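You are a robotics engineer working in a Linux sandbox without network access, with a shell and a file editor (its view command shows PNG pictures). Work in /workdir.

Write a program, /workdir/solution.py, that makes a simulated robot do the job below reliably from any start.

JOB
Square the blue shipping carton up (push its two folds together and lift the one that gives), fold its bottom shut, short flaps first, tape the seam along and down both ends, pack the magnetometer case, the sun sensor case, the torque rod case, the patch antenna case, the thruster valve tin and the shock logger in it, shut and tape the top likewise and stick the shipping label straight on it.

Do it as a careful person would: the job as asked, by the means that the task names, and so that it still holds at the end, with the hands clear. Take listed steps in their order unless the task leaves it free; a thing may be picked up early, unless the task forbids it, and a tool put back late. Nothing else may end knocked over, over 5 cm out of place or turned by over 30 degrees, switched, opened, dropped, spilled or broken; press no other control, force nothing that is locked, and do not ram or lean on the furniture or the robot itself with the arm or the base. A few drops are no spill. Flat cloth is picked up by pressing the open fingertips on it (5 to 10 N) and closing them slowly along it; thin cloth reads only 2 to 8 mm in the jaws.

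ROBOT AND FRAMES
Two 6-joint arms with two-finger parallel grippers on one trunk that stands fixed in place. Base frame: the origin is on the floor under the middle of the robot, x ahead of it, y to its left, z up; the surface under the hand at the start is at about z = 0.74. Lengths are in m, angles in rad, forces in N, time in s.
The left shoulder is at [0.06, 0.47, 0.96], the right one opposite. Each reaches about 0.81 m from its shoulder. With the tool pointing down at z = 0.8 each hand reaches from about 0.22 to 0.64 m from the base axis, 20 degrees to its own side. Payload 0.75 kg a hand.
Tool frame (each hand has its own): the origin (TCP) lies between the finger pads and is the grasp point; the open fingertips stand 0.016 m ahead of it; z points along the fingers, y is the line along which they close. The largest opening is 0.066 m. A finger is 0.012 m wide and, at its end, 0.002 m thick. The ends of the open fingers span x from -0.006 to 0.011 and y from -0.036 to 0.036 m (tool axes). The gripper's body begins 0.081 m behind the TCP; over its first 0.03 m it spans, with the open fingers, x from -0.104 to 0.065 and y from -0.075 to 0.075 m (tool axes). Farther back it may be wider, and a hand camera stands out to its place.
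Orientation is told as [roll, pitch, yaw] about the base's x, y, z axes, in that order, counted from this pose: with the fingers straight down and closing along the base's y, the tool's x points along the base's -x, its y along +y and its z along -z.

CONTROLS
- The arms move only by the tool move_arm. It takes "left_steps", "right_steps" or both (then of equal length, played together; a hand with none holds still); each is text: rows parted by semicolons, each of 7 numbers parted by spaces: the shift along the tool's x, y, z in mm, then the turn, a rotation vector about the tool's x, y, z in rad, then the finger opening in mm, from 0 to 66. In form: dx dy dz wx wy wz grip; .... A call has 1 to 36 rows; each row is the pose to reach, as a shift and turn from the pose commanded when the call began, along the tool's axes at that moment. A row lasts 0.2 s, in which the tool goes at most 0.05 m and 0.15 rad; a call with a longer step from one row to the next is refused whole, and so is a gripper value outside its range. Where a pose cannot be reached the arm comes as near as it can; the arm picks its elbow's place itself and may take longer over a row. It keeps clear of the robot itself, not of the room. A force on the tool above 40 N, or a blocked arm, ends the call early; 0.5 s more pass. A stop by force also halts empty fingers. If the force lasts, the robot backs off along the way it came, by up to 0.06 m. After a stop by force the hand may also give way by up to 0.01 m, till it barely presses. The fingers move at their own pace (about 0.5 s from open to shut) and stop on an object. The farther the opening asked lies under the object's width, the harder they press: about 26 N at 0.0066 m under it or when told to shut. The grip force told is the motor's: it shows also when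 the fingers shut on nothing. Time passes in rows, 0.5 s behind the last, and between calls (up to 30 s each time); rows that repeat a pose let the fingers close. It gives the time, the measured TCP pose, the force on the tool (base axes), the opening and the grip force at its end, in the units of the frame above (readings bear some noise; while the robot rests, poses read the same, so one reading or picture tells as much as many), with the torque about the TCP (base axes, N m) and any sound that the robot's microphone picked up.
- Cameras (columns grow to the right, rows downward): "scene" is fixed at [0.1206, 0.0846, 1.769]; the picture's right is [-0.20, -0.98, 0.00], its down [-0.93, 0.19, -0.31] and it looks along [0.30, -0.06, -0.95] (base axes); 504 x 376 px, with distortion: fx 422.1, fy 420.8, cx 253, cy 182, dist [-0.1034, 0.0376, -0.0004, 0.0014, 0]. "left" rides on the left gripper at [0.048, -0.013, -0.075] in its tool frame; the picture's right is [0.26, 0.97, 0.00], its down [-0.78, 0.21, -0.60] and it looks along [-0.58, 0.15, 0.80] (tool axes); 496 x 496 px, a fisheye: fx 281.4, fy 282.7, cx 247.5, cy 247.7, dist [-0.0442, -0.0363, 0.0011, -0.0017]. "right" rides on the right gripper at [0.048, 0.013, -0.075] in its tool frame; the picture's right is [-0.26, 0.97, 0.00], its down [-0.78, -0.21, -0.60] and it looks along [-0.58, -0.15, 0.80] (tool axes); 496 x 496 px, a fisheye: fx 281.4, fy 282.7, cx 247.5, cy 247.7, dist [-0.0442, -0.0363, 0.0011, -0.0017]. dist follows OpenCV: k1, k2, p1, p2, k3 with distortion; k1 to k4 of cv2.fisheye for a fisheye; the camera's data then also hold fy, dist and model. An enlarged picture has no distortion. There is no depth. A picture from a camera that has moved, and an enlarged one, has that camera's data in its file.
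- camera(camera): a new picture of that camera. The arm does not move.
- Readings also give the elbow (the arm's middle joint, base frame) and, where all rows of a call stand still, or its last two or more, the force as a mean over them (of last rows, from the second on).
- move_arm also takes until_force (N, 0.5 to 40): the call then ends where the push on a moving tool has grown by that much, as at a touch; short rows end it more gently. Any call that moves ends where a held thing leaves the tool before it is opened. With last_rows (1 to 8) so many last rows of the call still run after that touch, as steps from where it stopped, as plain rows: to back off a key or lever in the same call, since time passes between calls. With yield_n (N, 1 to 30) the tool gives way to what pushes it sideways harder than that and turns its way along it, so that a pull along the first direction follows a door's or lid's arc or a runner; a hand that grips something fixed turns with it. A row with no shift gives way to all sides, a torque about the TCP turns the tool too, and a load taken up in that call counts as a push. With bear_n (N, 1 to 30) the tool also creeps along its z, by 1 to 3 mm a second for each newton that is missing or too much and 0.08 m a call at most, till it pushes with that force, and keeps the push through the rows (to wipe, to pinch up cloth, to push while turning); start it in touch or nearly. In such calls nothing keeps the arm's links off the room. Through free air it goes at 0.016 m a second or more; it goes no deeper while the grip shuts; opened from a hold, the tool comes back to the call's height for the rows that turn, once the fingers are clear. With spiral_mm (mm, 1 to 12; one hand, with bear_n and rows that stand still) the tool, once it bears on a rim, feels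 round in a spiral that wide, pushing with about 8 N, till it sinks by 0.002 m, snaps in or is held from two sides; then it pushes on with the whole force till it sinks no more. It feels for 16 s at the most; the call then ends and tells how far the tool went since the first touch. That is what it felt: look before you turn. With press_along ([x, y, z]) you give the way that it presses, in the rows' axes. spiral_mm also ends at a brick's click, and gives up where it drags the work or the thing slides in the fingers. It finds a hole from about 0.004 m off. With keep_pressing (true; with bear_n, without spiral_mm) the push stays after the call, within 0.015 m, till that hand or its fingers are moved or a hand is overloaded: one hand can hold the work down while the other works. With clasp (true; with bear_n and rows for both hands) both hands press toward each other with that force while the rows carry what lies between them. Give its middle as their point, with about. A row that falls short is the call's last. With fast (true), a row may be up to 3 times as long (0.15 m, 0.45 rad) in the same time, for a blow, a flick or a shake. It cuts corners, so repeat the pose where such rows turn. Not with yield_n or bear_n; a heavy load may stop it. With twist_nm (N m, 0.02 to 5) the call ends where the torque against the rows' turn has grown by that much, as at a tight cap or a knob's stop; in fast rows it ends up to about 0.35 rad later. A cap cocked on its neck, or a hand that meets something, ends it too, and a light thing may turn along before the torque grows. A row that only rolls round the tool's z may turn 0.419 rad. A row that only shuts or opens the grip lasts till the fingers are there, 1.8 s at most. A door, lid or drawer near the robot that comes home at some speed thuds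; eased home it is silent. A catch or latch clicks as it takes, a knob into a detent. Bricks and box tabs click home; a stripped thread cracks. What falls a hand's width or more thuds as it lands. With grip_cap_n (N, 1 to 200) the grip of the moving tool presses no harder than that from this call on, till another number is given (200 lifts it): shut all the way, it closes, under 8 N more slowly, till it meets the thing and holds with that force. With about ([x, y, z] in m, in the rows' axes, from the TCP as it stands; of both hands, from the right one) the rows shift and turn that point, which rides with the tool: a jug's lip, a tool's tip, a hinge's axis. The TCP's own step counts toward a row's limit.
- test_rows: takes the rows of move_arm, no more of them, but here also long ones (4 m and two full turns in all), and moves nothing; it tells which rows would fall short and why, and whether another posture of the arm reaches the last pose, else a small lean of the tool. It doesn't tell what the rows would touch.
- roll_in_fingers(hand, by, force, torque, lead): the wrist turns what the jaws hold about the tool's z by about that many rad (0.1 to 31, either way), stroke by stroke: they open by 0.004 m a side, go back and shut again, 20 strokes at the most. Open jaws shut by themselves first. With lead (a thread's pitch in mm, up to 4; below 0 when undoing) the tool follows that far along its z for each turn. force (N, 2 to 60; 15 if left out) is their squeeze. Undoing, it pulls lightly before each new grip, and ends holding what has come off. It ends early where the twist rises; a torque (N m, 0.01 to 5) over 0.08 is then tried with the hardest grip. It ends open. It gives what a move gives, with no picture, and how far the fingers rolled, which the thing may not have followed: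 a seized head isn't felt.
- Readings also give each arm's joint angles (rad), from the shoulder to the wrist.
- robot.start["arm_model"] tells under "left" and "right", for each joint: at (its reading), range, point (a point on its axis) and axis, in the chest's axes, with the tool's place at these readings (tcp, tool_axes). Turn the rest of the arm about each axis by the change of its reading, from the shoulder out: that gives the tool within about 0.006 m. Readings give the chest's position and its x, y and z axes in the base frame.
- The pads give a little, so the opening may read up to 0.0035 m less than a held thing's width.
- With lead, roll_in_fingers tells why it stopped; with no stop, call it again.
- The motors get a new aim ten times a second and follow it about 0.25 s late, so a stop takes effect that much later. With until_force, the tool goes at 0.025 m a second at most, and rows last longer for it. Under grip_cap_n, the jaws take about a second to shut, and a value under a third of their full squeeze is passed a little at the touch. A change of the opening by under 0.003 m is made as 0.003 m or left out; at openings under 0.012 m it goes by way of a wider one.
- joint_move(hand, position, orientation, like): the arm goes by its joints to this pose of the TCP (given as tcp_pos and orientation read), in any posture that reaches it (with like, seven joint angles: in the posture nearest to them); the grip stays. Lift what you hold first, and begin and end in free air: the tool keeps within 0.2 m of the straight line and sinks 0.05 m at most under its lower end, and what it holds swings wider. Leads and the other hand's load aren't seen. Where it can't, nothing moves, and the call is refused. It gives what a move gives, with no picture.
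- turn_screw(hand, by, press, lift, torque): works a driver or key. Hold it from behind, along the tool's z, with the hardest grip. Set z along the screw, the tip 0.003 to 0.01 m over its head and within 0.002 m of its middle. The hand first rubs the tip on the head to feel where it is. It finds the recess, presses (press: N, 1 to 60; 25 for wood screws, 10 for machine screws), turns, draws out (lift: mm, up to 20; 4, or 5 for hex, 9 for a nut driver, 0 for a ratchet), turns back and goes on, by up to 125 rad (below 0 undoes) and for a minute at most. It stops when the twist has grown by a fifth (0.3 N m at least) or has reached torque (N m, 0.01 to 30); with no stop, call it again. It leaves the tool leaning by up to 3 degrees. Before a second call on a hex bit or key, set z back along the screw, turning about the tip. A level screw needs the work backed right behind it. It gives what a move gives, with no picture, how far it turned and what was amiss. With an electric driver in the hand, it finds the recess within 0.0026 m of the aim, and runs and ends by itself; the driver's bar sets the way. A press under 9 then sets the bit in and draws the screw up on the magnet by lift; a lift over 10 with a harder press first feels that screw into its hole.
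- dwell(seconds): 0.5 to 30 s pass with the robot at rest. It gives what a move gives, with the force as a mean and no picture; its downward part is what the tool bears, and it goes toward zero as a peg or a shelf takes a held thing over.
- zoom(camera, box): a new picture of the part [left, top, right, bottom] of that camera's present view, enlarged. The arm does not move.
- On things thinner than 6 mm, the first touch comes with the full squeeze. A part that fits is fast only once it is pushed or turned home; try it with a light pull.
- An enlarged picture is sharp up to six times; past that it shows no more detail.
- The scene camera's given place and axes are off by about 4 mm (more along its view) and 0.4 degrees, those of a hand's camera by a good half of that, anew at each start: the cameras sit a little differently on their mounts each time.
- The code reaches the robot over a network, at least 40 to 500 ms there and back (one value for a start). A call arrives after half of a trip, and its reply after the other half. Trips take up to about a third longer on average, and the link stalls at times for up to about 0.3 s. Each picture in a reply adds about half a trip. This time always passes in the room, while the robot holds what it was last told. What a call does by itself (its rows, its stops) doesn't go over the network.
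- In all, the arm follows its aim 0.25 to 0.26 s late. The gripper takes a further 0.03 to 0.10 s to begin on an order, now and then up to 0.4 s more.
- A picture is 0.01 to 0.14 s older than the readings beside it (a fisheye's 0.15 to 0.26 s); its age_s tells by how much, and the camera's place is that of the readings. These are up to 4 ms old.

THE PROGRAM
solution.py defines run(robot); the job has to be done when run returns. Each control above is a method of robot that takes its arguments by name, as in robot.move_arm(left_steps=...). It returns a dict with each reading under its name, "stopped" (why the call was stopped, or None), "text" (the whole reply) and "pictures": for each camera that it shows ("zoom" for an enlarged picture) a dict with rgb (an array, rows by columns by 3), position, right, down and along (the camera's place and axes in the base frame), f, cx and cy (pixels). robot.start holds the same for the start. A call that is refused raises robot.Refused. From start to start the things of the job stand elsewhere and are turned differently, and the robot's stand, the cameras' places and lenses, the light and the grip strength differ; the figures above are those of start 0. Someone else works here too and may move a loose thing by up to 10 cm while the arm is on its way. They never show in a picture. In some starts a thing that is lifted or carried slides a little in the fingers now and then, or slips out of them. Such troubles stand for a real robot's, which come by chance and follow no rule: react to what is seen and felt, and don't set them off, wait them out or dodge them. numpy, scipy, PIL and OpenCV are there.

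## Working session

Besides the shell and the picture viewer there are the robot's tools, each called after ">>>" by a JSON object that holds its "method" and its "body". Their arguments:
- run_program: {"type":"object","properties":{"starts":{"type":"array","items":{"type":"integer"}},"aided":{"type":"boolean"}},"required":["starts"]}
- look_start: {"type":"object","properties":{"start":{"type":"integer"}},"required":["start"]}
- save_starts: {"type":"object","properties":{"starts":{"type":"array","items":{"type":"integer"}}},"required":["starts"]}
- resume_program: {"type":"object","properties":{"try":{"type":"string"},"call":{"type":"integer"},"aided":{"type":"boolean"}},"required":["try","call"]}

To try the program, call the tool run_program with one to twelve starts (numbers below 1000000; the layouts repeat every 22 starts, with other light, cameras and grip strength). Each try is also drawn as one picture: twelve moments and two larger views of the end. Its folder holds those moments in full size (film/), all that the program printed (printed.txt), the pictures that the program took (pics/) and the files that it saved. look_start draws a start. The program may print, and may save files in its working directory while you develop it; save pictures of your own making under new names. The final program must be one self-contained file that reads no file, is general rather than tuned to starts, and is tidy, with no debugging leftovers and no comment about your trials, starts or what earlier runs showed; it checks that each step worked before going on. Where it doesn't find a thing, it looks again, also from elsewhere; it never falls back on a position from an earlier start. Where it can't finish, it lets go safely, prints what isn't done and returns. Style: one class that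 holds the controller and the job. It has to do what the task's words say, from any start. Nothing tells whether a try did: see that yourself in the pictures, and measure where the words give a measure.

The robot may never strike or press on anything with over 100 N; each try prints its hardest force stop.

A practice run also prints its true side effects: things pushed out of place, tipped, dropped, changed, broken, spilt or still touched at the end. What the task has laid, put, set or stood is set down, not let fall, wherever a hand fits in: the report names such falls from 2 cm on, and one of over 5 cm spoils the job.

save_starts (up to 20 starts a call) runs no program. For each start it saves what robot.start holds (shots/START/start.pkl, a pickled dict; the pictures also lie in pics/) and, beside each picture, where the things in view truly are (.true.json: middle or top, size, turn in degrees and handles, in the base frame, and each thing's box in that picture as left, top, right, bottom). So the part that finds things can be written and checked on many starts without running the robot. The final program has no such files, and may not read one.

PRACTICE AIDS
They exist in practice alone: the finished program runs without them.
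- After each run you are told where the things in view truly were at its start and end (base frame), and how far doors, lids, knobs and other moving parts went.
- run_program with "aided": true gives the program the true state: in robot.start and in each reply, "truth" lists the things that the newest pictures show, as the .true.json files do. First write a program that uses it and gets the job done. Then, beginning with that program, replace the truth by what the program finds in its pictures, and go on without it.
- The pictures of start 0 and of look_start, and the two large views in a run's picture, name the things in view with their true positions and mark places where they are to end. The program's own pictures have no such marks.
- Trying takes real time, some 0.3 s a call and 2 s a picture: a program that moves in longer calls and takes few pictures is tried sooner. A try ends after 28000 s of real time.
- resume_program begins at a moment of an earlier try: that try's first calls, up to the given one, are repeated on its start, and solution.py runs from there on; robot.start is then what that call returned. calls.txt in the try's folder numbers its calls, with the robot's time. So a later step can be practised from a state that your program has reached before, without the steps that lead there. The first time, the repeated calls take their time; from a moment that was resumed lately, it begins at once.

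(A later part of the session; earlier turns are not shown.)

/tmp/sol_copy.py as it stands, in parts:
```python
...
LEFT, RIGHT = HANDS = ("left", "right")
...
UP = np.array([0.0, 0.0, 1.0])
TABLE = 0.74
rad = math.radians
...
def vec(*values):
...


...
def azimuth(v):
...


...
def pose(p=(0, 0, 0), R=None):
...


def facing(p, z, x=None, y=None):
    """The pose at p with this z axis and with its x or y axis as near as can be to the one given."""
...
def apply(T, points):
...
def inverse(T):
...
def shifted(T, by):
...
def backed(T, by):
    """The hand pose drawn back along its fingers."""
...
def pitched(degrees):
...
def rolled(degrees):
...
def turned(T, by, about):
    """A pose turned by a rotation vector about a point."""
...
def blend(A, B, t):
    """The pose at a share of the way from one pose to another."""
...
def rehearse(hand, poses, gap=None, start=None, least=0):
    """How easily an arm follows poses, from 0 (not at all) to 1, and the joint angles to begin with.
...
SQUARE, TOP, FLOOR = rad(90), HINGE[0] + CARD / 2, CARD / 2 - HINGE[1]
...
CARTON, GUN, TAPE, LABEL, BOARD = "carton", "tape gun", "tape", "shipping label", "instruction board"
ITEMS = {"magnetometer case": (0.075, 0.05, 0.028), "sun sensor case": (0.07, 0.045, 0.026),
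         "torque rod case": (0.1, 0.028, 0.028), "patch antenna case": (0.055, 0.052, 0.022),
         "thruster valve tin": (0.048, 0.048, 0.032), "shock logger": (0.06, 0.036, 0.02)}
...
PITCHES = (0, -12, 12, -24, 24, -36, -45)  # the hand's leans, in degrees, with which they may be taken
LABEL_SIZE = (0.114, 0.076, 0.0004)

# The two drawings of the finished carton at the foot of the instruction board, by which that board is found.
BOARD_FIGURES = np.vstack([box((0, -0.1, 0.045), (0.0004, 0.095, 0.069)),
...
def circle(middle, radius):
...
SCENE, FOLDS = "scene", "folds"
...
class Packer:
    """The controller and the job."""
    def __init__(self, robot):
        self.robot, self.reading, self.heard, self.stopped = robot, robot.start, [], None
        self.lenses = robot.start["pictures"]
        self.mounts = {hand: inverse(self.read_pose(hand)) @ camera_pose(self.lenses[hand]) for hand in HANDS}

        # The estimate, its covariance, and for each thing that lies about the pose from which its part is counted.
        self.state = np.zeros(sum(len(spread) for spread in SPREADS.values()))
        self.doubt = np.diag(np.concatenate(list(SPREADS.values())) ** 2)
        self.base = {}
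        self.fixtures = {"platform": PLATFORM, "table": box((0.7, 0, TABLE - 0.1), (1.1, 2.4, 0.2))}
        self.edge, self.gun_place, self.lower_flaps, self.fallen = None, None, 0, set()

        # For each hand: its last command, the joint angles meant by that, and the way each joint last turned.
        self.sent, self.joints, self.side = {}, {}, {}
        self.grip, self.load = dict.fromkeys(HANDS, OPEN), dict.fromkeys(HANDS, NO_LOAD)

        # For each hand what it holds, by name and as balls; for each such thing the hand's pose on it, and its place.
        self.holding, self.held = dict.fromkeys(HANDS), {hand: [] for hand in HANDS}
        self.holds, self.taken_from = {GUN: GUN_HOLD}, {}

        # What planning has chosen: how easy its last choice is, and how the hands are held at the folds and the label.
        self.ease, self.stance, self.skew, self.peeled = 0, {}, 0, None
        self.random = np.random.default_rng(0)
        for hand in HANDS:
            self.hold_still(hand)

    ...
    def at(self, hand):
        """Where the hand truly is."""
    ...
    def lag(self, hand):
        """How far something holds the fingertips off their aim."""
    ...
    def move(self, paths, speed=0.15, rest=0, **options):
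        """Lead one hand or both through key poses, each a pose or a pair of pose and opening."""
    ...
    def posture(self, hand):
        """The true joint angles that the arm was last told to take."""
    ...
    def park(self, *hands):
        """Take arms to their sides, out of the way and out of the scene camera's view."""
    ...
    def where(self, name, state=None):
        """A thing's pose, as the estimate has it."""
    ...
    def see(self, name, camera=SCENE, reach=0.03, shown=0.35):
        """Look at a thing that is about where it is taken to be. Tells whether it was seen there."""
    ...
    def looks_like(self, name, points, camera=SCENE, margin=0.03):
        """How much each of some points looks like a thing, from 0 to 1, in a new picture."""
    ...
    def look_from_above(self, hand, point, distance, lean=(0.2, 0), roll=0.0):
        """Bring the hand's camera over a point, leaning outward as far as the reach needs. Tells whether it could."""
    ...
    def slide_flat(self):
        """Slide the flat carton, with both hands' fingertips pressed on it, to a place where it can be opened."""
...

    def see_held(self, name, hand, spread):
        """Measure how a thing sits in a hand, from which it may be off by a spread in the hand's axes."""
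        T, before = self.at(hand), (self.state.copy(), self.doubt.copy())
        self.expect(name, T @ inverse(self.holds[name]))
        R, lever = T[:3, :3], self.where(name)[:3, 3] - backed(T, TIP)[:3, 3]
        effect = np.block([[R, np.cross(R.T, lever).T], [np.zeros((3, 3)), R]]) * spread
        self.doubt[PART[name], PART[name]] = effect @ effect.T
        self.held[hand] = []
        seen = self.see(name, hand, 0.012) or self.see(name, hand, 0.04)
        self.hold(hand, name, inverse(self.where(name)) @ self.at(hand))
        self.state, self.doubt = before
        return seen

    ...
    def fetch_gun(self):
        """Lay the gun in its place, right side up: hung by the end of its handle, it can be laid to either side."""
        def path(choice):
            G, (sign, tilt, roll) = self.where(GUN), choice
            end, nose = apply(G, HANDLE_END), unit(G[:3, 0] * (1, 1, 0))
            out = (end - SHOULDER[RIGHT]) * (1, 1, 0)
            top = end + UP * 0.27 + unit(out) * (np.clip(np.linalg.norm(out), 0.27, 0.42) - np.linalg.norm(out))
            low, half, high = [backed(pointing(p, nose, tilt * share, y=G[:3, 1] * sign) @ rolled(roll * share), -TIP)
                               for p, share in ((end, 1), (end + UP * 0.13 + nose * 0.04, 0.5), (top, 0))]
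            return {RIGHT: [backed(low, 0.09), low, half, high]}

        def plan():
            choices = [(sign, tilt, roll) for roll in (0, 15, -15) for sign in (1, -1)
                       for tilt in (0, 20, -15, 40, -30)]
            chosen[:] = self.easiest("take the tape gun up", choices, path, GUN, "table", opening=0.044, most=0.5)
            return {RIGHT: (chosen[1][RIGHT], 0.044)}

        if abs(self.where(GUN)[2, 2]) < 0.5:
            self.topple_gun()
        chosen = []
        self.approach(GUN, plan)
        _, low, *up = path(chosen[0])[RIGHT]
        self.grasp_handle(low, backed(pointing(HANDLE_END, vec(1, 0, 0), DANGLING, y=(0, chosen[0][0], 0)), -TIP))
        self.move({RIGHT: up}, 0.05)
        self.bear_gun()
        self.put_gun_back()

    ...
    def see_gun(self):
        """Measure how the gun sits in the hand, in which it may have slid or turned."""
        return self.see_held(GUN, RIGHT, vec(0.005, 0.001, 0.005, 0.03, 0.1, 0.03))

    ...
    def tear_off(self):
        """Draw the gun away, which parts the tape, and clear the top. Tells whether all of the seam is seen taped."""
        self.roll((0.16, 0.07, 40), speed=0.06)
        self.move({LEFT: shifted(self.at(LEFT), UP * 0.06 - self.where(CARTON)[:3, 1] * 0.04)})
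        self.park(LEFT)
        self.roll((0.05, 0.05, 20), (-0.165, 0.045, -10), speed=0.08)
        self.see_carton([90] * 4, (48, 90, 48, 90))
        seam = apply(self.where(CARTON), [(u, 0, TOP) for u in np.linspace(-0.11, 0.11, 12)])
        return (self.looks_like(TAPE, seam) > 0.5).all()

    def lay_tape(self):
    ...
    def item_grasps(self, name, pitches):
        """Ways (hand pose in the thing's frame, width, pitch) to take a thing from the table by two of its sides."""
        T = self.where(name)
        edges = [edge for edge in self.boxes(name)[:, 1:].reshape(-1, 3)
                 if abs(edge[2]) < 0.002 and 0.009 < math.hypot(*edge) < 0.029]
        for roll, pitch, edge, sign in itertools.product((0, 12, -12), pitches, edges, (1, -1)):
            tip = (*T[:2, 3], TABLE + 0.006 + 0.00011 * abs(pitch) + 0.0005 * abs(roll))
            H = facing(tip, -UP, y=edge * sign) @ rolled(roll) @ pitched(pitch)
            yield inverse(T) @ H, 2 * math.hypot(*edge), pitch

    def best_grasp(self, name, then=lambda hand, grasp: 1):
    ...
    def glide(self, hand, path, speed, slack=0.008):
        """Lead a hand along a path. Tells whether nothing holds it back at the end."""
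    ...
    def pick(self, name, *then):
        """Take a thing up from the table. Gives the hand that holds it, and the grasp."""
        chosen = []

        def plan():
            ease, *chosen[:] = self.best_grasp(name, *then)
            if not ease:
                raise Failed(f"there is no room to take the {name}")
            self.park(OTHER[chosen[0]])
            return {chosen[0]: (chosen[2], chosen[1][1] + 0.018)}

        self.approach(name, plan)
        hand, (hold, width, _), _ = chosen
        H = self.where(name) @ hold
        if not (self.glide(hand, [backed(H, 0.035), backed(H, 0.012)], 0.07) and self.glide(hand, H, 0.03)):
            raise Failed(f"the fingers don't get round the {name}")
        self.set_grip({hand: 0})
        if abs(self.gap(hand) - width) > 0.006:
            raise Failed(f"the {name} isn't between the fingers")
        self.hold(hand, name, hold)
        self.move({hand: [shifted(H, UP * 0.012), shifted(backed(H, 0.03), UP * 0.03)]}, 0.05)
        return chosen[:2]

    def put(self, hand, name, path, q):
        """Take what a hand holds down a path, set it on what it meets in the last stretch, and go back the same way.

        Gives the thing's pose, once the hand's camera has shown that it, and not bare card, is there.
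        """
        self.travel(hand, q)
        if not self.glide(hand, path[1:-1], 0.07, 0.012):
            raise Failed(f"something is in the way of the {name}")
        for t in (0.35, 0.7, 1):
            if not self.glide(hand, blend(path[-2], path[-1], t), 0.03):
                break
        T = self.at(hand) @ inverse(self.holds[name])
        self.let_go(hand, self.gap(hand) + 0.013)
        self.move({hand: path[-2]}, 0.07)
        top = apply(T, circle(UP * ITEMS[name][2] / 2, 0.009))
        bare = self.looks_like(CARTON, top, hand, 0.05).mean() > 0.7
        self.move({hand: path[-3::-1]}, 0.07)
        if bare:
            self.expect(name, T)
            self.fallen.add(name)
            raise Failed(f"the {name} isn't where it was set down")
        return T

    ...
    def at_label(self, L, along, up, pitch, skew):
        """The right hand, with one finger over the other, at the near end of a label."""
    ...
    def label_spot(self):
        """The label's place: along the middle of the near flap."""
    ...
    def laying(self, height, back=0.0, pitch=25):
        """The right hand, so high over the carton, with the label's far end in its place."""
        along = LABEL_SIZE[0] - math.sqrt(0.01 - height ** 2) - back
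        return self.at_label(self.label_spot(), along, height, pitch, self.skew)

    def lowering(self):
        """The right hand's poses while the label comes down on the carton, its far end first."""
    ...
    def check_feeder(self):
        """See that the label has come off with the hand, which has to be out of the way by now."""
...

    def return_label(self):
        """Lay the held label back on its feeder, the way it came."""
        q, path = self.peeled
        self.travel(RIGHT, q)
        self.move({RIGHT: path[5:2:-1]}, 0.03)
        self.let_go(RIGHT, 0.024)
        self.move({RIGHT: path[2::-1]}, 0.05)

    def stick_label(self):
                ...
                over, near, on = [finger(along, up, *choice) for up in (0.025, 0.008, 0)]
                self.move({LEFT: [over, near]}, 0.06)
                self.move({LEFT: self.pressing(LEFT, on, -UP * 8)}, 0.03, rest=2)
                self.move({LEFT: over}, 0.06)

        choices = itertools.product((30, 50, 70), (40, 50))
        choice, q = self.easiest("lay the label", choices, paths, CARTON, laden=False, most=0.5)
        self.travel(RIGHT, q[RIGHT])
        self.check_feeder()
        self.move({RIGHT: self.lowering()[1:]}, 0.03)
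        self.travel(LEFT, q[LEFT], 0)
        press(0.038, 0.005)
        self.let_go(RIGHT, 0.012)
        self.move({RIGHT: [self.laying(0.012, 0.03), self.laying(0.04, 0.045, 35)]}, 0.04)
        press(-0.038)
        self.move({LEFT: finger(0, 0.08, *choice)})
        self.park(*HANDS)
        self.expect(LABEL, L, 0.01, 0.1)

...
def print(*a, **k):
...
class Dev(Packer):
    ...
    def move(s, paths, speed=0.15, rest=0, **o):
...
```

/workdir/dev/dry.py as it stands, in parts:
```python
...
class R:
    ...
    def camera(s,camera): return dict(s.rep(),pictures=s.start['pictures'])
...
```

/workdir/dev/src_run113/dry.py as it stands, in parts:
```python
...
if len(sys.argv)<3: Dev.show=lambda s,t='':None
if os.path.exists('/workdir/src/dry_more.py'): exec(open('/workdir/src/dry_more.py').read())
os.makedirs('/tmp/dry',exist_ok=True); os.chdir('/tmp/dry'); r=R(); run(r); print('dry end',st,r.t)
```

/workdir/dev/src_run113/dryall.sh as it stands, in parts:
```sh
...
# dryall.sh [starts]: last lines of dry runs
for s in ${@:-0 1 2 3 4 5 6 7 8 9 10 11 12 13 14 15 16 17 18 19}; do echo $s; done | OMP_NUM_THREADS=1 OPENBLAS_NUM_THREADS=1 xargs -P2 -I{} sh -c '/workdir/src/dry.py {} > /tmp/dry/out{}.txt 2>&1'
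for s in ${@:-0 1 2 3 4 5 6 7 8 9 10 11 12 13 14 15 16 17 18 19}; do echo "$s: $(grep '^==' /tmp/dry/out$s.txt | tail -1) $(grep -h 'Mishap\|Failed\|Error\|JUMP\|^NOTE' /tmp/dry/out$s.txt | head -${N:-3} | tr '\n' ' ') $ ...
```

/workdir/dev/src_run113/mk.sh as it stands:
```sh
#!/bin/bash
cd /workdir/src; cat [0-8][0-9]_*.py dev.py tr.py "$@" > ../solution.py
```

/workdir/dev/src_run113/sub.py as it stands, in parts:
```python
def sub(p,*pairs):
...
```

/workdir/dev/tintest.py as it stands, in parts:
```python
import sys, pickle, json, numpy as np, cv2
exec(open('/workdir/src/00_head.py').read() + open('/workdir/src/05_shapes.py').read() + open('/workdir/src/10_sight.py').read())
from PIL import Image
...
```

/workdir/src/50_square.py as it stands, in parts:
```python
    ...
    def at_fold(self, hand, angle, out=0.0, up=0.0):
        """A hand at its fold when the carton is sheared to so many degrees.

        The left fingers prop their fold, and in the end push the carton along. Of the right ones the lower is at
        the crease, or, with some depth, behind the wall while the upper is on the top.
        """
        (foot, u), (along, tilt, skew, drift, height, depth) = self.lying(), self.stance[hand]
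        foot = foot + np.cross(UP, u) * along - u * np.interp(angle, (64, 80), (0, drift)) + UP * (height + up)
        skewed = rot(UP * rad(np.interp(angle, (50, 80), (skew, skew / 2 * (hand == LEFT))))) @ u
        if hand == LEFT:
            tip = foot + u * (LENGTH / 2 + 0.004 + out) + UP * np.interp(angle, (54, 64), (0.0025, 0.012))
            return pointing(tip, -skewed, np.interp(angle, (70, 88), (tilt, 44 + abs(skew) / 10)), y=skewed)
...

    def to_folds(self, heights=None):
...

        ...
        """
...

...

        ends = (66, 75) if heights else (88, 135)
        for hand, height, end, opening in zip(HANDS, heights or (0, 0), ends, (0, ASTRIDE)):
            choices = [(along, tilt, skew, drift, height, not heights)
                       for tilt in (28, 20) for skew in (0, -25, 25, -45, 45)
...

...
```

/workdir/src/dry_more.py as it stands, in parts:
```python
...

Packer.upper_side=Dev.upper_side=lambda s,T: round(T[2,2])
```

View /tmp/a.png

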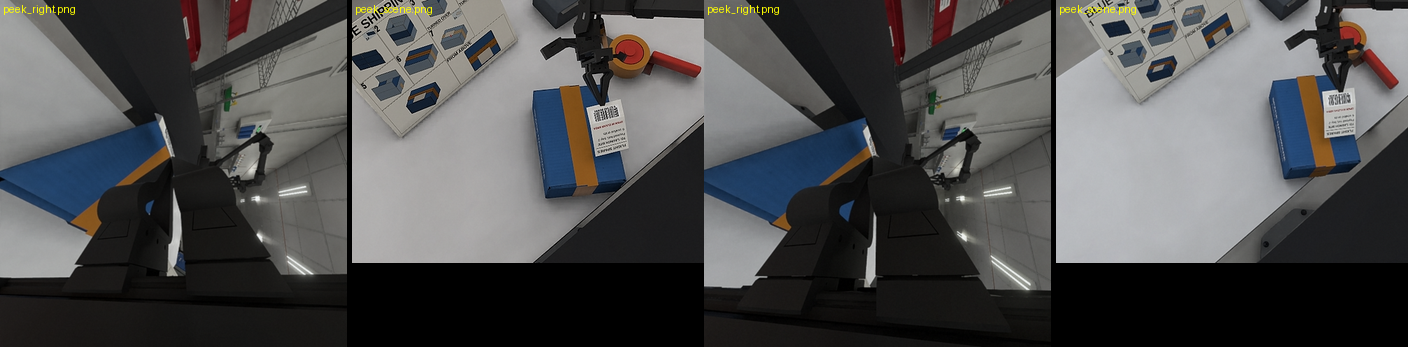

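```bash
cd /workdir/src; cat > /tmp/e.py <<'EOF'
from sub import sub
sub('65_tape.py',
('''    def see_held(self, name, hand, spread):''', '''    def see_held(self, name, hand, camera, spread):'''),
('''self.see(name, hand, 0.012) or self.see(name, hand, 0.04)''', '''self.see(name, camera, 0.012) or self.see(name, camera, 0.04)'''),
('''self.see_held(GUN, RIGHT, vec(''', '''self.see_held(GUN, RIGHT, RIGHT, vec('''),
('''        return (self.looks_like(TAPE, seam) > 0.5).all()
''', '''        unseen = seam[self.looks_like(TAPE, seam) < 0.5]
        if len(unseen) and self.look_from_above(LEFT, unseen.mean(0), 0.16, (0.5, 0)):
            unseen = unseen[self.looks_like(TAPE, unseen, LEFT) < 0.5]
            self.park(LEFT)
        return not len(unseen)
'''),
('''        """Draw the gun away, which parts the tape, and clear the top. Tells whether all of the seam is seen taped."""
''', '''        """Draw the gun away, which parts the tape, and clear the top. Tells whether all of the seam is seen taped.

        The left hand looks at what the right arm hides from the scene camera.
        """
'''))
sub('70_pack.py',
('''        for roll, pitch, edge, sign in itertools.product((0, 12, -12), pitches, edges, (1, -1)):
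            tip = (*T[:2, 3], TABLE + 0.006 + 0.00011 * abs(pitch) + 0.0005 * abs(roll))
            H = facing(tip, -UP, y=edge * sign) @ rolled(roll) @ pitched(pitch)
            yield inverse(T) @ H, 2 * math.hypot(*edge), pitch
''', '''        for side, pitch, edge, sign in itertools.product((0, 1, -1), pitches, edges, (1, -1)):
            width = 2 * math.hypot(*edge)
            roll = side * min(12, math.degrees((2 * (T[2, 3] - TABLE) - 0.014) / (width + 0.011)))
            H = facing((*T[:2, 3], 0), -UP, y=edge * sign) @ rolled(roll) @ pitched(pitch)
            ends = apply(H, [(x, y * (width / 2 + 0.011), 0) for x in (-0.006, 0.011) for y in (-1, 1)])
            yield inverse(T) @ shifted(H, UP * (TABLE + 0.004 - ends[:, 2].min())), width, pitch
'''),
('''        """Ways (hand pose in the thing's frame, width, pitch) to take a thing from the table by two of its sides."""
''', '''        """Ways (hand pose in the thing's frame, width, pitch) to take a thing from the table by two of its sides.

        The hand rolls only so far that its upper finger still gets well below the thing's top.
        """
'''),
('''        if not (self.glide(hand, [backed(H, 0.035), backed(H, 0.012)], 0.07) and self.glide(hand, H, 0.03)):
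''', '''        if not (self.glide(hand, [backed(H, 0.035), backed(H, 0.012)], 0.07)
                and self.glide(hand, shifted(H, -self.lag(hand)), 0.03)):
'''),
('''circle(UP * ITEMS[name][2] / 2, 0.009))
        bare = self.looks_like(CARTON, top, hand, 0.05).mean() > 0.7''', '''circle(UP * ITEMS[name][2] / 2, 0.012))
        bare = self.looks_like(CARTON, top, hand, 0.05).mean() > 0.85'''))
sub('75_label.py',
('''        return self.at_label(self.label_spot(), along, height, pitch, self.skew)
''', '''        return self.at_label(self.label_spot() @ self.amends, along, height, pitch, self.skew)
'''),
('''        chosen = []

        def can_lay''', '''        chosen, self.amends = [], pose()

        def can_lay'''),
('''    def return_label(self):''', '''    def line_up(self):
        """Turn and shift the hand till the label, which may have slid in the fingers, is seen over its place."""
        self.holds[LABEL] = self.at_label(pose(), 0.012, 0, -DROOP, self.skew)
        for _ in range(3):
            if not self.see_held(LABEL, RIGHT, SCENE, vec(0.008, 0.002, 0.005, 0.15, 0.1, 0.02)):
                return
            L = inverse(self.label_spot()) @ self.at(RIGHT) @ inverse(self.holds[LABEL])
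            turn, before = azimuth(L[:3, 1]) - SQUARE, self.amends
            print('LINE', math.degrees(turn), L[:3, 3], L[2, :3])
            if abs(turn) < rad(2) and abs(L[1, 3]) < 0.004:
                return
            self.amends = shifted(turned(before, -UP * turn, L[:3, 3]), (0, -L[1, 3], 0))
            if not rehearse(RIGHT, self.lowering(), start=self.posture(RIGHT))[0]:
                self.amends = blend(before, self.amends, 0.3)
            self.move({RIGHT: self.lowering()[0]}, 0.03, rest=1)

    def return_label(self):'''),
('''        self.check_feeder()
''', '''        self.check_feeder()
        self.line_up()
'''))
sub('05_shapes.py', ('''LABEL_SIZE = (0.114, 0.076, 0.0004)
''', '''LABEL_SIZE = (0.114, 0.076, 0.0004)
DROOP = 14  # the degrees by which the label, held by one end, hangs below the line of the fingers
'''))
sub('30_motion.py', ('''self.ease, self.stance, self.skew, self.peeled = 0, {}, 0, None''', '''self.ease, self.stance, self.skew, self.amends, self.peeled = 0, {}, 0, pose(), None'''))
sub('dry_more.py', ("Packer.upper_side=", "Packer.line_up=lambda s:None\nPacker.upper_side="))
EOF
PYTHONPATH=. python3 /tmp/e.py; awk 'length>120{print FILENAME": "FNR}' [0-8][0-9]_*.py; sed -i 's/14 15 16 17 18 19}/14 15 16 17 18 19 20 21}/' dryall.sh; cat >> dev.py <<'EOF'

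def slide_flat_dev(s): print('NOTE slide_flat', s.where(CARTON)[:2, 3]); Packer.slide_flat(s); print('NOTE to', s.where(CARTON)[:2, 3])
Dev.slide_flat = slide_flat_dev
EOF
./mk.sh y.py; cp ../solution.py /tmp/sol_copy.py; (SOL=/tmp/sol_copy.py N=8 ./dryall.sh > /tmp/dryall.txt 2>&1 &) ; echo "MORE = 1" > /tmp/m.py; ./mk.sh y.py yr.py /tmp/m.py; grep checkpoint ../runs/113_start110/log.txt | tail -3
```

```text
checkpoint s15 call 538
checkpoint s16 call 567
checkpoint s17 call 569
```

>>> {"method": "resume_program", "body": {"try": "113_start20", "call": 65}}

```text
start 20: the program ran to its end; ended at 110 s after 1 calls; force stops 0; side effects: none; picture: runs/118_start20/film.png
truly, at the start (base frame, m): blue shipping carton middle [0.289, 0.018, 0.742], turned -76.0 degrees; magnetometer case middle [0.463, 0.297, 0.754], turned -53.0 degrees; blue shipping carton inside top [0.245, 0.007, 0.828], turned -76.0 degrees; sun sensor case middle [0.333, 0.276, 0.753], turned -154.0 degrees; torque rod case middle [0.591, 0.309, 0.754], turned 17.0 degrees; patch antenna case middle [0.527, 0.196, 0.751], turned -44.0 degrees; thruster valve tin middle [0.522, 0.037, 0.756], turned -171.0 degrees; shock logger middle [0.4, 0.415, 0.75], turned -13.0 degrees; shipping label middle [0.677, -0.356, 0.815], turned -88.0 degrees; blue shipping carton back wall middle [0.33, -0.147, 0.752], turned to 178.0 degrees (shut 90.0, open 0.0); blue shipping carton left wall middle [0.28, 0.052, 0.749], turned to 2.0 degrees (shut 90.0, open 0.0); blue shipping carton left top flap middle [0.367, 0.074, 0.749], turned to 0.0 degrees (shut 90.0, open 0.0); blue shipping carton front bottom flap middle [0.198, -0.005, 0.742], turned to 0.0 degrees (shut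 90.0, open 0.0); blue shipping carton left bottom flap middle [0.193, 0.031, 0.749], turned to 0.0 degrees (shut 90.0, open 0.0); blue shipping carton back bottom flap middle [0.239, -0.169, 0.752], turned to 0.0 degrees (shut 90.0, open 0.0); blue shipping carton front top flap middle [0.38, 0.041, 0.742], turned to 0.0 degrees (shut 90.0, open 0.0)
truly, at the end (base frame, m): blue shipping carton middle [0.289, 0.018, 0.742], turned -76.0 degrees; magnetometer case middle [0.463, 0.297, 0.754], turned -53.0 degrees; blue shipping carton inside top [0.245, 0.007, 0.828], turned -76.0 degrees; sun sensor case middle [0.333, 0.276, 0.753], turned -154.0 degrees; torque rod case middle [0.591, 0.309, 0.754], turned 17.0 degrees; patch antenna case middle [0.527, 0.196, 0.751], turned -44.0 degrees; thruster valve tin middle [0.544, 0.402, 0.756], turned -180.0 degrees; shock logger middle [0.4, 0.415, 0.75], turned -13.0 degrees; shipping label middle [0.677, -0.356, 0.815], turned -88.0 degrees
truly, parts that move: blue shipping carton back wall turns from 90 (shut) to 0 (open) degrees: 178 at the start, 178 to 178 on the way, 178 at the end; blue shipping carton left wall turns from 90 (shut) to 0 (open) degrees: 2 at the start, 2 to 2 on the way, 2 at the end; blue shipping carton left top flap turns from 90 (shut) to 0 (open) degrees: 0 at the start, 0 to 0 on the way, 0 at the end; blue shipping carton front bottom flap turns from 90 (shut) to 0 (open) degrees: 0 at the start, 0 to 0 on the way, 0 at the end; blue shipping carton left bottom flap turns from 90 (shut) to 0 (open) degrees: 0 at the start, 0 to 0 on the way, 0 at the end; blue shipping carton back bottom flap turns from 90 (shut) to 0 (open) degrees: 0 at the start, 0 to 0 on the way, 0 at the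 end; blue shipping carton front top flap turns from 90 (shut) to 0 (open) degrees: 0 at the start, 0 to 0 on the way, 0 at the end; blue shipping carton back top flap turns from 90 (shut) to 0 (open) degrees: 0 at the start, 0 to 0 on the way, 0 at the end
```

```bash
cd /workdir/runs; cut -c1-170 $(ls -d 11*_start20 | tail -1)/log.txt | grep -v "easiest take" | head -70
```

```text
from /workdir/runs/113_start20/s2.pkl
== go
== 3 square the carton up
  [66] fit carton scene 0.76 [ 0.311 -0.062  0.747] 104.1 [ 3.  0. -0.  0.  0.] 
  [66] fit carton scene 0.16 [ 0.3   -0.031  0.817] 103.2 [54.  0.  0.  0.  0.] 
  [66] fit carton scene 0.76 [ 0.311 -0.062  0.798] 104.0 [3. 0. 0. 0. 0.] 
  [66] fit carton scene 0.75 [ 0.311 -0.062  0.773] 104.0 [ 3.  0. -0.  0.  0.] 
  [66] fit carton scene 0.76 [ 0.312 -0.062  0.747] 104.1 [ 3.  0. -0.  0.  0.] 
  [66] fit carton scene 0.19 [0.332 0.03  0.829] 90.4 [87.  0.  0.  0.  0.] 
NOTE slide_flat [ 0.311 -0.062]
                                                                                                                   ~~~~~~~~^^^^^^
    return _wrapfunc(a, 'round', decimals=decimals, out=out)
    return _wrapit(obj, method, *args, **kwds)
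    result = getattr(arr, method)(*args, **kwds)
numpy._core._exceptions._UFuncOutputCastingError: Cannot cast ufunc 'multiply' output from dtype('float64') to dtype('bool') with casting rule 'same_kind'

[66] t=110 end | l [0.15  0.611 1.043] e[0 0 0] F[3 3 2] g60.4 | r [ 0.148 -0.609  1.043] e[-2  2 -1] F[ 1 -1  0] g66.0
```

```bash
cd /workdir/src; pkill -f dryall; pkill -f dry.py; pkill xargs; PYTHONPATH=. python3 - <<'EOF'
from sub import sub
sub('50_square.py', ('''        ends = (66, 75) if heights else (88, 135)
''', '''        ends, depth = ((66, 75), 0) if heights else ((88, 135), 1)
'''), ('height, not heights)', 'height, depth)'))
EOF
./mk.sh y.py; cp ../solution.py /tmp/sol_copy.py; SOL=/tmp/sol_copy.py N=8 ./dryall.sh 20 21; (SOL=/tmp/sol_copy.py N=8 ./dryall.sh > /tmp/dryall.txt 2>&1 &) ; ./mk.sh y.py yr.py /tmp/m.py
```

```text
20: == 17 see that the label is straight NOTE slide_flat [ 0.31  -0.064] NOTE to [ 0.36 -0.07] NOTE 0.35,0.00,90  NOTE 0.35,-0.16,135  NOTE 0.38,0.00,90  NOTE 0.35,-0.10,145   dry end 20 1279.
21: == 17 see that the label is straight NOTE 0.35,0.00,90  NOTE 0.35,-0.16,135  NOTE 0.42,0.04,90  NOTE 0.35,-0.10,145   dry end 21 1339.
```

>>> {"method": "resume_program", "body": {"try": "113_start20", "call": 65}}

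```text
start 20: the program ran to its end; ended at 336 s after 91 calls; force stops 1, the hardest at 40 N; side effects: none; picture: runs/119_start20/film.png
truly, at the start (base frame, m): blue shipping carton middle [0.289, 0.018, 0.742], turned -76.0 degrees; magnetometer case middle [0.463, 0.297, 0.754], turned -53.0 degrees; blue shipping carton inside top [0.245, 0.007, 0.828], turned -76.0 degrees; sun sensor case middle [0.333, 0.276, 0.753], turned -154.0 degrees; torque rod case middle [0.591, 0.309, 0.754], turned 17.0 degrees; patch antenna case middle [0.527, 0.196, 0.751], turned -44.0 degrees; thruster valve tin middle [0.522, 0.037, 0.756], turned -171.0 degrees; shock logger middle [0.4, 0.415, 0.75], turned -13.0 degrees; shipping label middle [0.677, -0.356, 0.815], turned -88.0 degrees; blue shipping carton back wall middle [0.33, -0.147, 0.752], turned to 178.0 degrees (shut 90.0, open 0.0); blue shipping carton left wall middle [0.28, 0.052, 0.749], turned to 2.0 degrees (shut 90.0, open 0.0); blue shipping carton left top flap middle [0.367, 0.074, 0.749], turned to 0.0 degrees (shut 90.0, open 0.0); blue shipping carton front bottom flap middle [0.198, -0.005, 0.742], turned to 0.0 degrees (shut 90.0, open 0.0); blue shipping carton left bottom flap middle [0.193, 0.031, 0.749], turned to 0.0 degrees (shut 90.0, open 0.0); blue shipping carton back bottom flap middle [0.239, -0.169, 0.752], turned to 0.0 degrees (shut 90.0, open 0.0); blue shipping carton front top flap middle [0.38, 0.041, 0.742], turned to 0.0 degrees (shut 90.0, open 0.0)
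truly, at the end (base frame, m): magnetometer case middle [0.463, 0.297, 0.754], turned -53.0 degrees; sun sensor case middle [0.333, 0.276, 0.753], turned -154.0 degrees; torque rod case middle [0.591, 0.309, 0.754], turned 17.0 degrees; patch antenna case middle [0.527, 0.196, 0.751], turned -44.0 degrees; thruster valve tin middle [0.544, 0.402, 0.756], turned -180.0 degrees; shock logger middle [0.4, 0.415, 0.75], turned -13.0 degrees; shipping label middle [0.677, -0.356, 0.815], turned -88.0 degrees
truly, parts that move: blue shipping carton back wall turns from 90 (shut) to 0 (open) degrees: 178 at the start, 45 to 178 on the way, 88.8 at the end; blue shipping carton left wall turns from 90 (shut) to 0 (open) degrees: 2 at the start, 2 to 91.2 on the way, 91.2 at the end; blue shipping carton left top flap turns from 90 (shut) to 0 (open) degrees: 0 at the start, 0 to 0 on the way, -0 at the end; blue shipping carton front bottom flap turns from 90 (shut) to 0 (open) degrees: 0 at the start, -0.6 to 0.1 on the way, 0.1 at the end; blue shipping carton left bottom flap turns from 90 (shut) to 0 (open) degrees: 0 at the start, 0 to 0.9 on the way, 0.1 at the end; blue shipping carton back bottom flap turns from 90 (shut) to 0 (open) degrees: 0 at the start, 0 to 0.9 on the way, 0.3 at the end; blue shipping carton front top flap turns from 90 (shut) to 0 (open) degrees: 0 at the start, 0 to 0.2 on the way, 0.2 at the end; blue shipping carton back top flap turns from 90 (shut) to 0 (open) degrees: 0 at the start, 0 to 0 on the way, 0 at the end
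```

```bash
cd /workdir/runs; cut -c1-150 $(ls -d 11*_start20 | tail -1)/log.txt | grep -v "easiest take" | sed -n '9,70p'
```

```text
  [66] fit carton scene 0.21 [0.332 0.028 0.829] 90.3 [88.  0.  0.  0.  0.] 
NOTE slide_flat [ 0.311 -0.062]
  easiest reach the folds [0, 28, 0, 0.055, 0, 1] {'l': (0.99, [-0.6, 0.4, 2.0, -0.8, 0.6, 0.0])}
  easiest reach the folds [0, 28, 0, 0.055, 0, 1] {'r': (0.99, [0.3, 0.3, 2.2, 0.8, 0.6, -0.4])}
  easiest slide the flat carton T {'l': (0.69, [-1.1, 0.4, 1.9, 0.0, 0.4, -0.0])}
  easiest slide the flat carton T {'r': (0.79, [0.8, 0.3, 2.4, 0.0, -0.2, 0.0])}
  [70] fit carton left 0.77 [ 0.314 -0.065  0.798] 104.6 [ 3. -0.  0.  0.  0.] [ 1.3 -0.7  0.2 -3.7  0.7 -0.2]
  [72] fit carton right 1.02 [ 0.312 -0.062  0.798] 104.5 [ 2. -0. -0.  0.  0.] [ 2.1 -0.3  0.5 -5.1 -2.6  1.4]
[73] t=128 mv | l [0.287 0.034 0.76 ] e[ 0 -1  1] F[-1  3  2] g30.4 | r [ 0.335 -0.157  0.761] e[1 1 2] F[-2 -3  4] g30.0
[74] t=130 STOP stopped in row 8 (right hand): the force on the tool passed its limit at 40 N (the readings are from | l [0.287 0.034 0.754] e[-67  -4
[76] t=132 mv | l [0.287 0.033 0.754] e[0 0 0] F[-1  3  1] g30.4 | r [ 0.34  -0.154  0.761] e[0 1 1] F[1 0 0] g30.0
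[77] t=134 mv | l [0.361 0.029 0.808] e[ 1 -1  1] F[-4  4  1] g30.4 | r [ 0.36  -0.169  0.807] e[0 1 0] F[ 1  0 -2] g30.0
  [80] fit carton scene 0.24 [ 0.333 -0.061  0.798] 98.4 [-5.  0. -0.  0.  0.] 
  [80] fit carton scene 0.62 [ 0.318 -0.06   0.798] 104.4 [-1.  0.  0.  0.  0.] 
  [80] fit carton scene 0.77 [ 0.314 -0.061  0.798] 105.0 [ 3.  0. -0.  0.  0.] 
  [80] fit carton scene 0.77 [ 0.313 -0.061  0.798] 105.0 [3. 0. 0. 0. 0.] 
NOTE to [ 0.313 -0.061]
  easiest reach the folds [-0.035, 28, 0, 0, 0, 0] {'l': (0.89, [-0.8, 0.2, 2.3, -1.1, 0.3, -0.1])}
  easiest reach the folds [0, 28, 0, 0, 0, 0] {'r': (0.99, [0.3, 0.3, 2.1, 0.7, 0.8, -0.4])}
  [84] fit carton left 1.00 [ 0.315 -0.063  0.798] 106.4 [2. 1. 0. 1. 0.] [ 1.3 -0.9  0.3 -3.6  0.9 -0.1]
  [86] fit carton right 1.00 [ 0.314 -0.063  0.798] 105.9 [ 2.  0.  0.  1. -0.] [ 2.3 -0.3  0.4 -5.3 -2.6  1.4]
[87] t=160 mv | l [0.288 0.157 0.746] e[ 1 -1  0] F[-2  3  2] g0.0/23 | r [ 0.368 -0.257  0.758] e[-1  0  0] F[-1  0  2] g36.0
[88] t=161 mv | l [0.288 0.156 0.743] e[ 1 -2  2] F[-6 10 13] g0.0/24 | r [ 0.37  -0.256  0.751] e[1 1 1] F[-2 -2  5] g35.8
[89] t=162 mv | l [0.288 0.156 0.743] e[ 1 -2  2] F[-6 12 13] g0.0/24 | r [ 0.37  -0.256  0.751] e[1 1 3] F[-6 -6 10] g35.8
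[90] t=164 mv | l [0.288 0.155 0.743] e[ 1 -2  2] F[-6 11 12] g0.0/24 | r [ 0.371 -0.256  0.75 ] e[2 1 5] F[-12  -8  16] g35.6
[91] t=166 mv | l [0.291 0.147 0.742] e[ 1 -1  0] F[-3  3  2] g0.0/23 | r [ 0.368 -0.247  0.759] e[2 1 1] F[-1  0  0] g36.0
[92] t=167 mv | l [0.294 0.142 0.746] e[ -2  15 -13] F[-4 19  0] g0.0/23 | r [ 0.365 -0.245  0.759] e[ 10 -14  -1] F[  2 -20  -1] g38.8/8
[93] t=171 mv | l [0.293 0.145 0.744] e[ -2  13 -10] F[-1 11  7] g0.0/24 | r [ 0.363 -0.238  0.821] e[ 12 -18  -4] F[  6 -17  -4] g38.4/9
SPAN -0.001225059973161191
[94] t=172 mv | l [0.293 0.145 0.745] e[ -3  19 -15] F[-7 28  0] g0.0/23 | r [ 0.362 -0.237  0.821] e[ 15 -22  -3] F[  4 -27   3] g39.6/12
SPAN -0.00030964896014945564
[95] t=174 mv | l [0.295 0.144 0.746] e[ -3  24 -19] F[-9 34 -1] g0.0/23 | r [ 0.361 -0.238  0.82 ] e[ 18 -27  -3] F[  6 -34   5] g40.4/14
SPAN -6.72219358804349e-05
[96] t=177 mv | l [0.297 0.142 0.747] e[ 3  7 -5] F[ 0 10  0] g0.0/23 | r [ 0.362 -0.247  0.757] e[ 3 -9 -2] F[  0 -11   4] g37.4/5
[97] t=179 mv | l [0.281 0.177 0.744] e[-1  0 -1] F[ 2 -3 -4] g0.0/23 | r [ 0.371 -0.278  0.753] e[-3 -1 -1] F[1 0 1] g36.0
  [98] fit carton scene 0.75 [ 0.313 -0.062  0.798] 103.9 [ 2.  0.  0.  0. -0.] 
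[99] t=183 mv | l [0.269 0.227 0.822] e[ 0  2 -1] F[ 4 -3 -2] g0.0/24 | r [ 0.384 -0.326  0.834] e[1 0 2] F[ 0  1 -4] g36.0
  [102] fit carton scene 0.77 [ 0.313 -0.062  0.746] 103.8 [ 3.  0. -0.  0.  0.] 
  [102] fit carton scene 0.19 [ 0.32  -0.014  0.817] 102.6 [64.  0.  0.  0.  0.] 
  [102] fit carton scene 0.75 [ 0.312 -0.062  0.798] 103.7 [4. 0. 0. 0. 0.] 
  [102] fit carton scene 0.76 [ 0.312 -0.062  0.773] 103.8 [3. 0. 0. 0. 0.] 
  [102] fit carton scene 0.77 [ 0.313 -0.062  0.747] 103.8 [ 3.  0. -0.  0.  0.] 
  [102] fit carton scene 0.19 [0.332 0.021 0.829] 90.6 [90.  0.  0.  0. -0.] 
NOTE slide_flat [ 0.313 -0.062]
  easiest reach the folds [0, 28, 0, 0.055, 0, 1] {'l': (0.99, [-0.6, 0.4, 2.0, -0.8, 0.6, 0.0])}
  easiest reach the folds [0, 28, 0, 0.055, 0, 1] {'r': (0.99, [0.3, 0.3, 2.2, 0.9, 0.6, -0.4])}
  easiest slide the flat carton T {'l': (0.79, [-1.1, 0.4, 1.9, 0.0, 0.4, -0.0])}
  easiest slide the flat carton T {'r': (0.79, [0.8, 0.3, 2.4, 0.0, -0.2, 0.0])}
  [106] fit carton left 0.76 [ 0.314 -0.063  0.747] 104.3 [ 2. -0. -0.  0.  0.] [ 1.3 -0.5  0.2 -3.5  0.5 -0.1]
  [108] fit carton right 1.00 [ 0.313 -0.062  0.747] 104.3 [ 2. -0. -0.  0.  0.] [ 2.1 -0.1  0.3 -5.1 -2.7  1.2]
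[109] t=208 mv | l [0.288 0.037 0.758] e[-1  2 -1] F[0 0 1] g30.0 | r [ 0.336 -0.157  0.761] e[0 2 2] F[-2 -2  3] g30.0
[110] t=213 mv | l [0.356 0.029 0.753] e[ 2 -9 20] F[-14  16  25] g29.8 | r [ 0.365 -0.167  0.759] e[12  9 23] F[ -8 -11  28] g30.0
[111] t=216 mv | l [0.362 0.029 0.809] e[ 2 -1  2] F[ 1 -3 -3] g30.0 | r [ 0.36  -0.168  0.807] e[0 2 0] F[-1  2 -3] g30.0
  [114] fit carton scene 0.99 [ 0.356 -0.075  0.747] 88.5 [ 3.  0. -0. -0.  0.] 
NOTE to [ 0.356 -0.075]
  easiest reach the folds [0, 28, 0, 0, -0.001, 0] {'l': (0.99, [-0.6, 0.4, 2.0, -0.8, 0.6, 0.0])}
  easiest reach the folds [0, 28, 0, 0, -0.002, 0] {'r': (0.99, [0.3, 0.2, 2.3, 0.8, 0.6, -0.3])}
  [118] fit carton left 0.96 [ 0.357 -0.08   0.746] 89.2 [ 3.  0.  0. -0.  0.] [ 1.4 -0.6  0.2 -3.8  1.  -0.2]
  [120] fit carton right 0.99 [ 0.358 -0.078  0.746] 89.3 [ 2.  0.  0.  0. -0.] [ 2.1 -0.2  0.4 -5.4 -2.7  1.2]
[121] t=242 mv | l [0.362 0.14  0.745] e[ 1 -1  1] F[-2  3  3] g0.0/26 | r [ 0.354 -0.282  0.756] e[-2 -2 -1] F[-1  0  2] g36.0
[122] t=243 mv | l [0.362 0.14  0.741] e[ 2 -1  2] F[-5  5  6] g0.0/26 | r [ 0.357 -0.281  0.75 ] e[ 2 -1  1] F[-6 -4  9] g36.0
[123] t=244 mv | l [0.363 0.14  0.741] e[ 2 -1  3] F[-7  8 12] g0.0/26 | r [ 0.358 -0.281  0.75 ] e[ 2 -1  3] F[-9 -6 15] g35.8
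```

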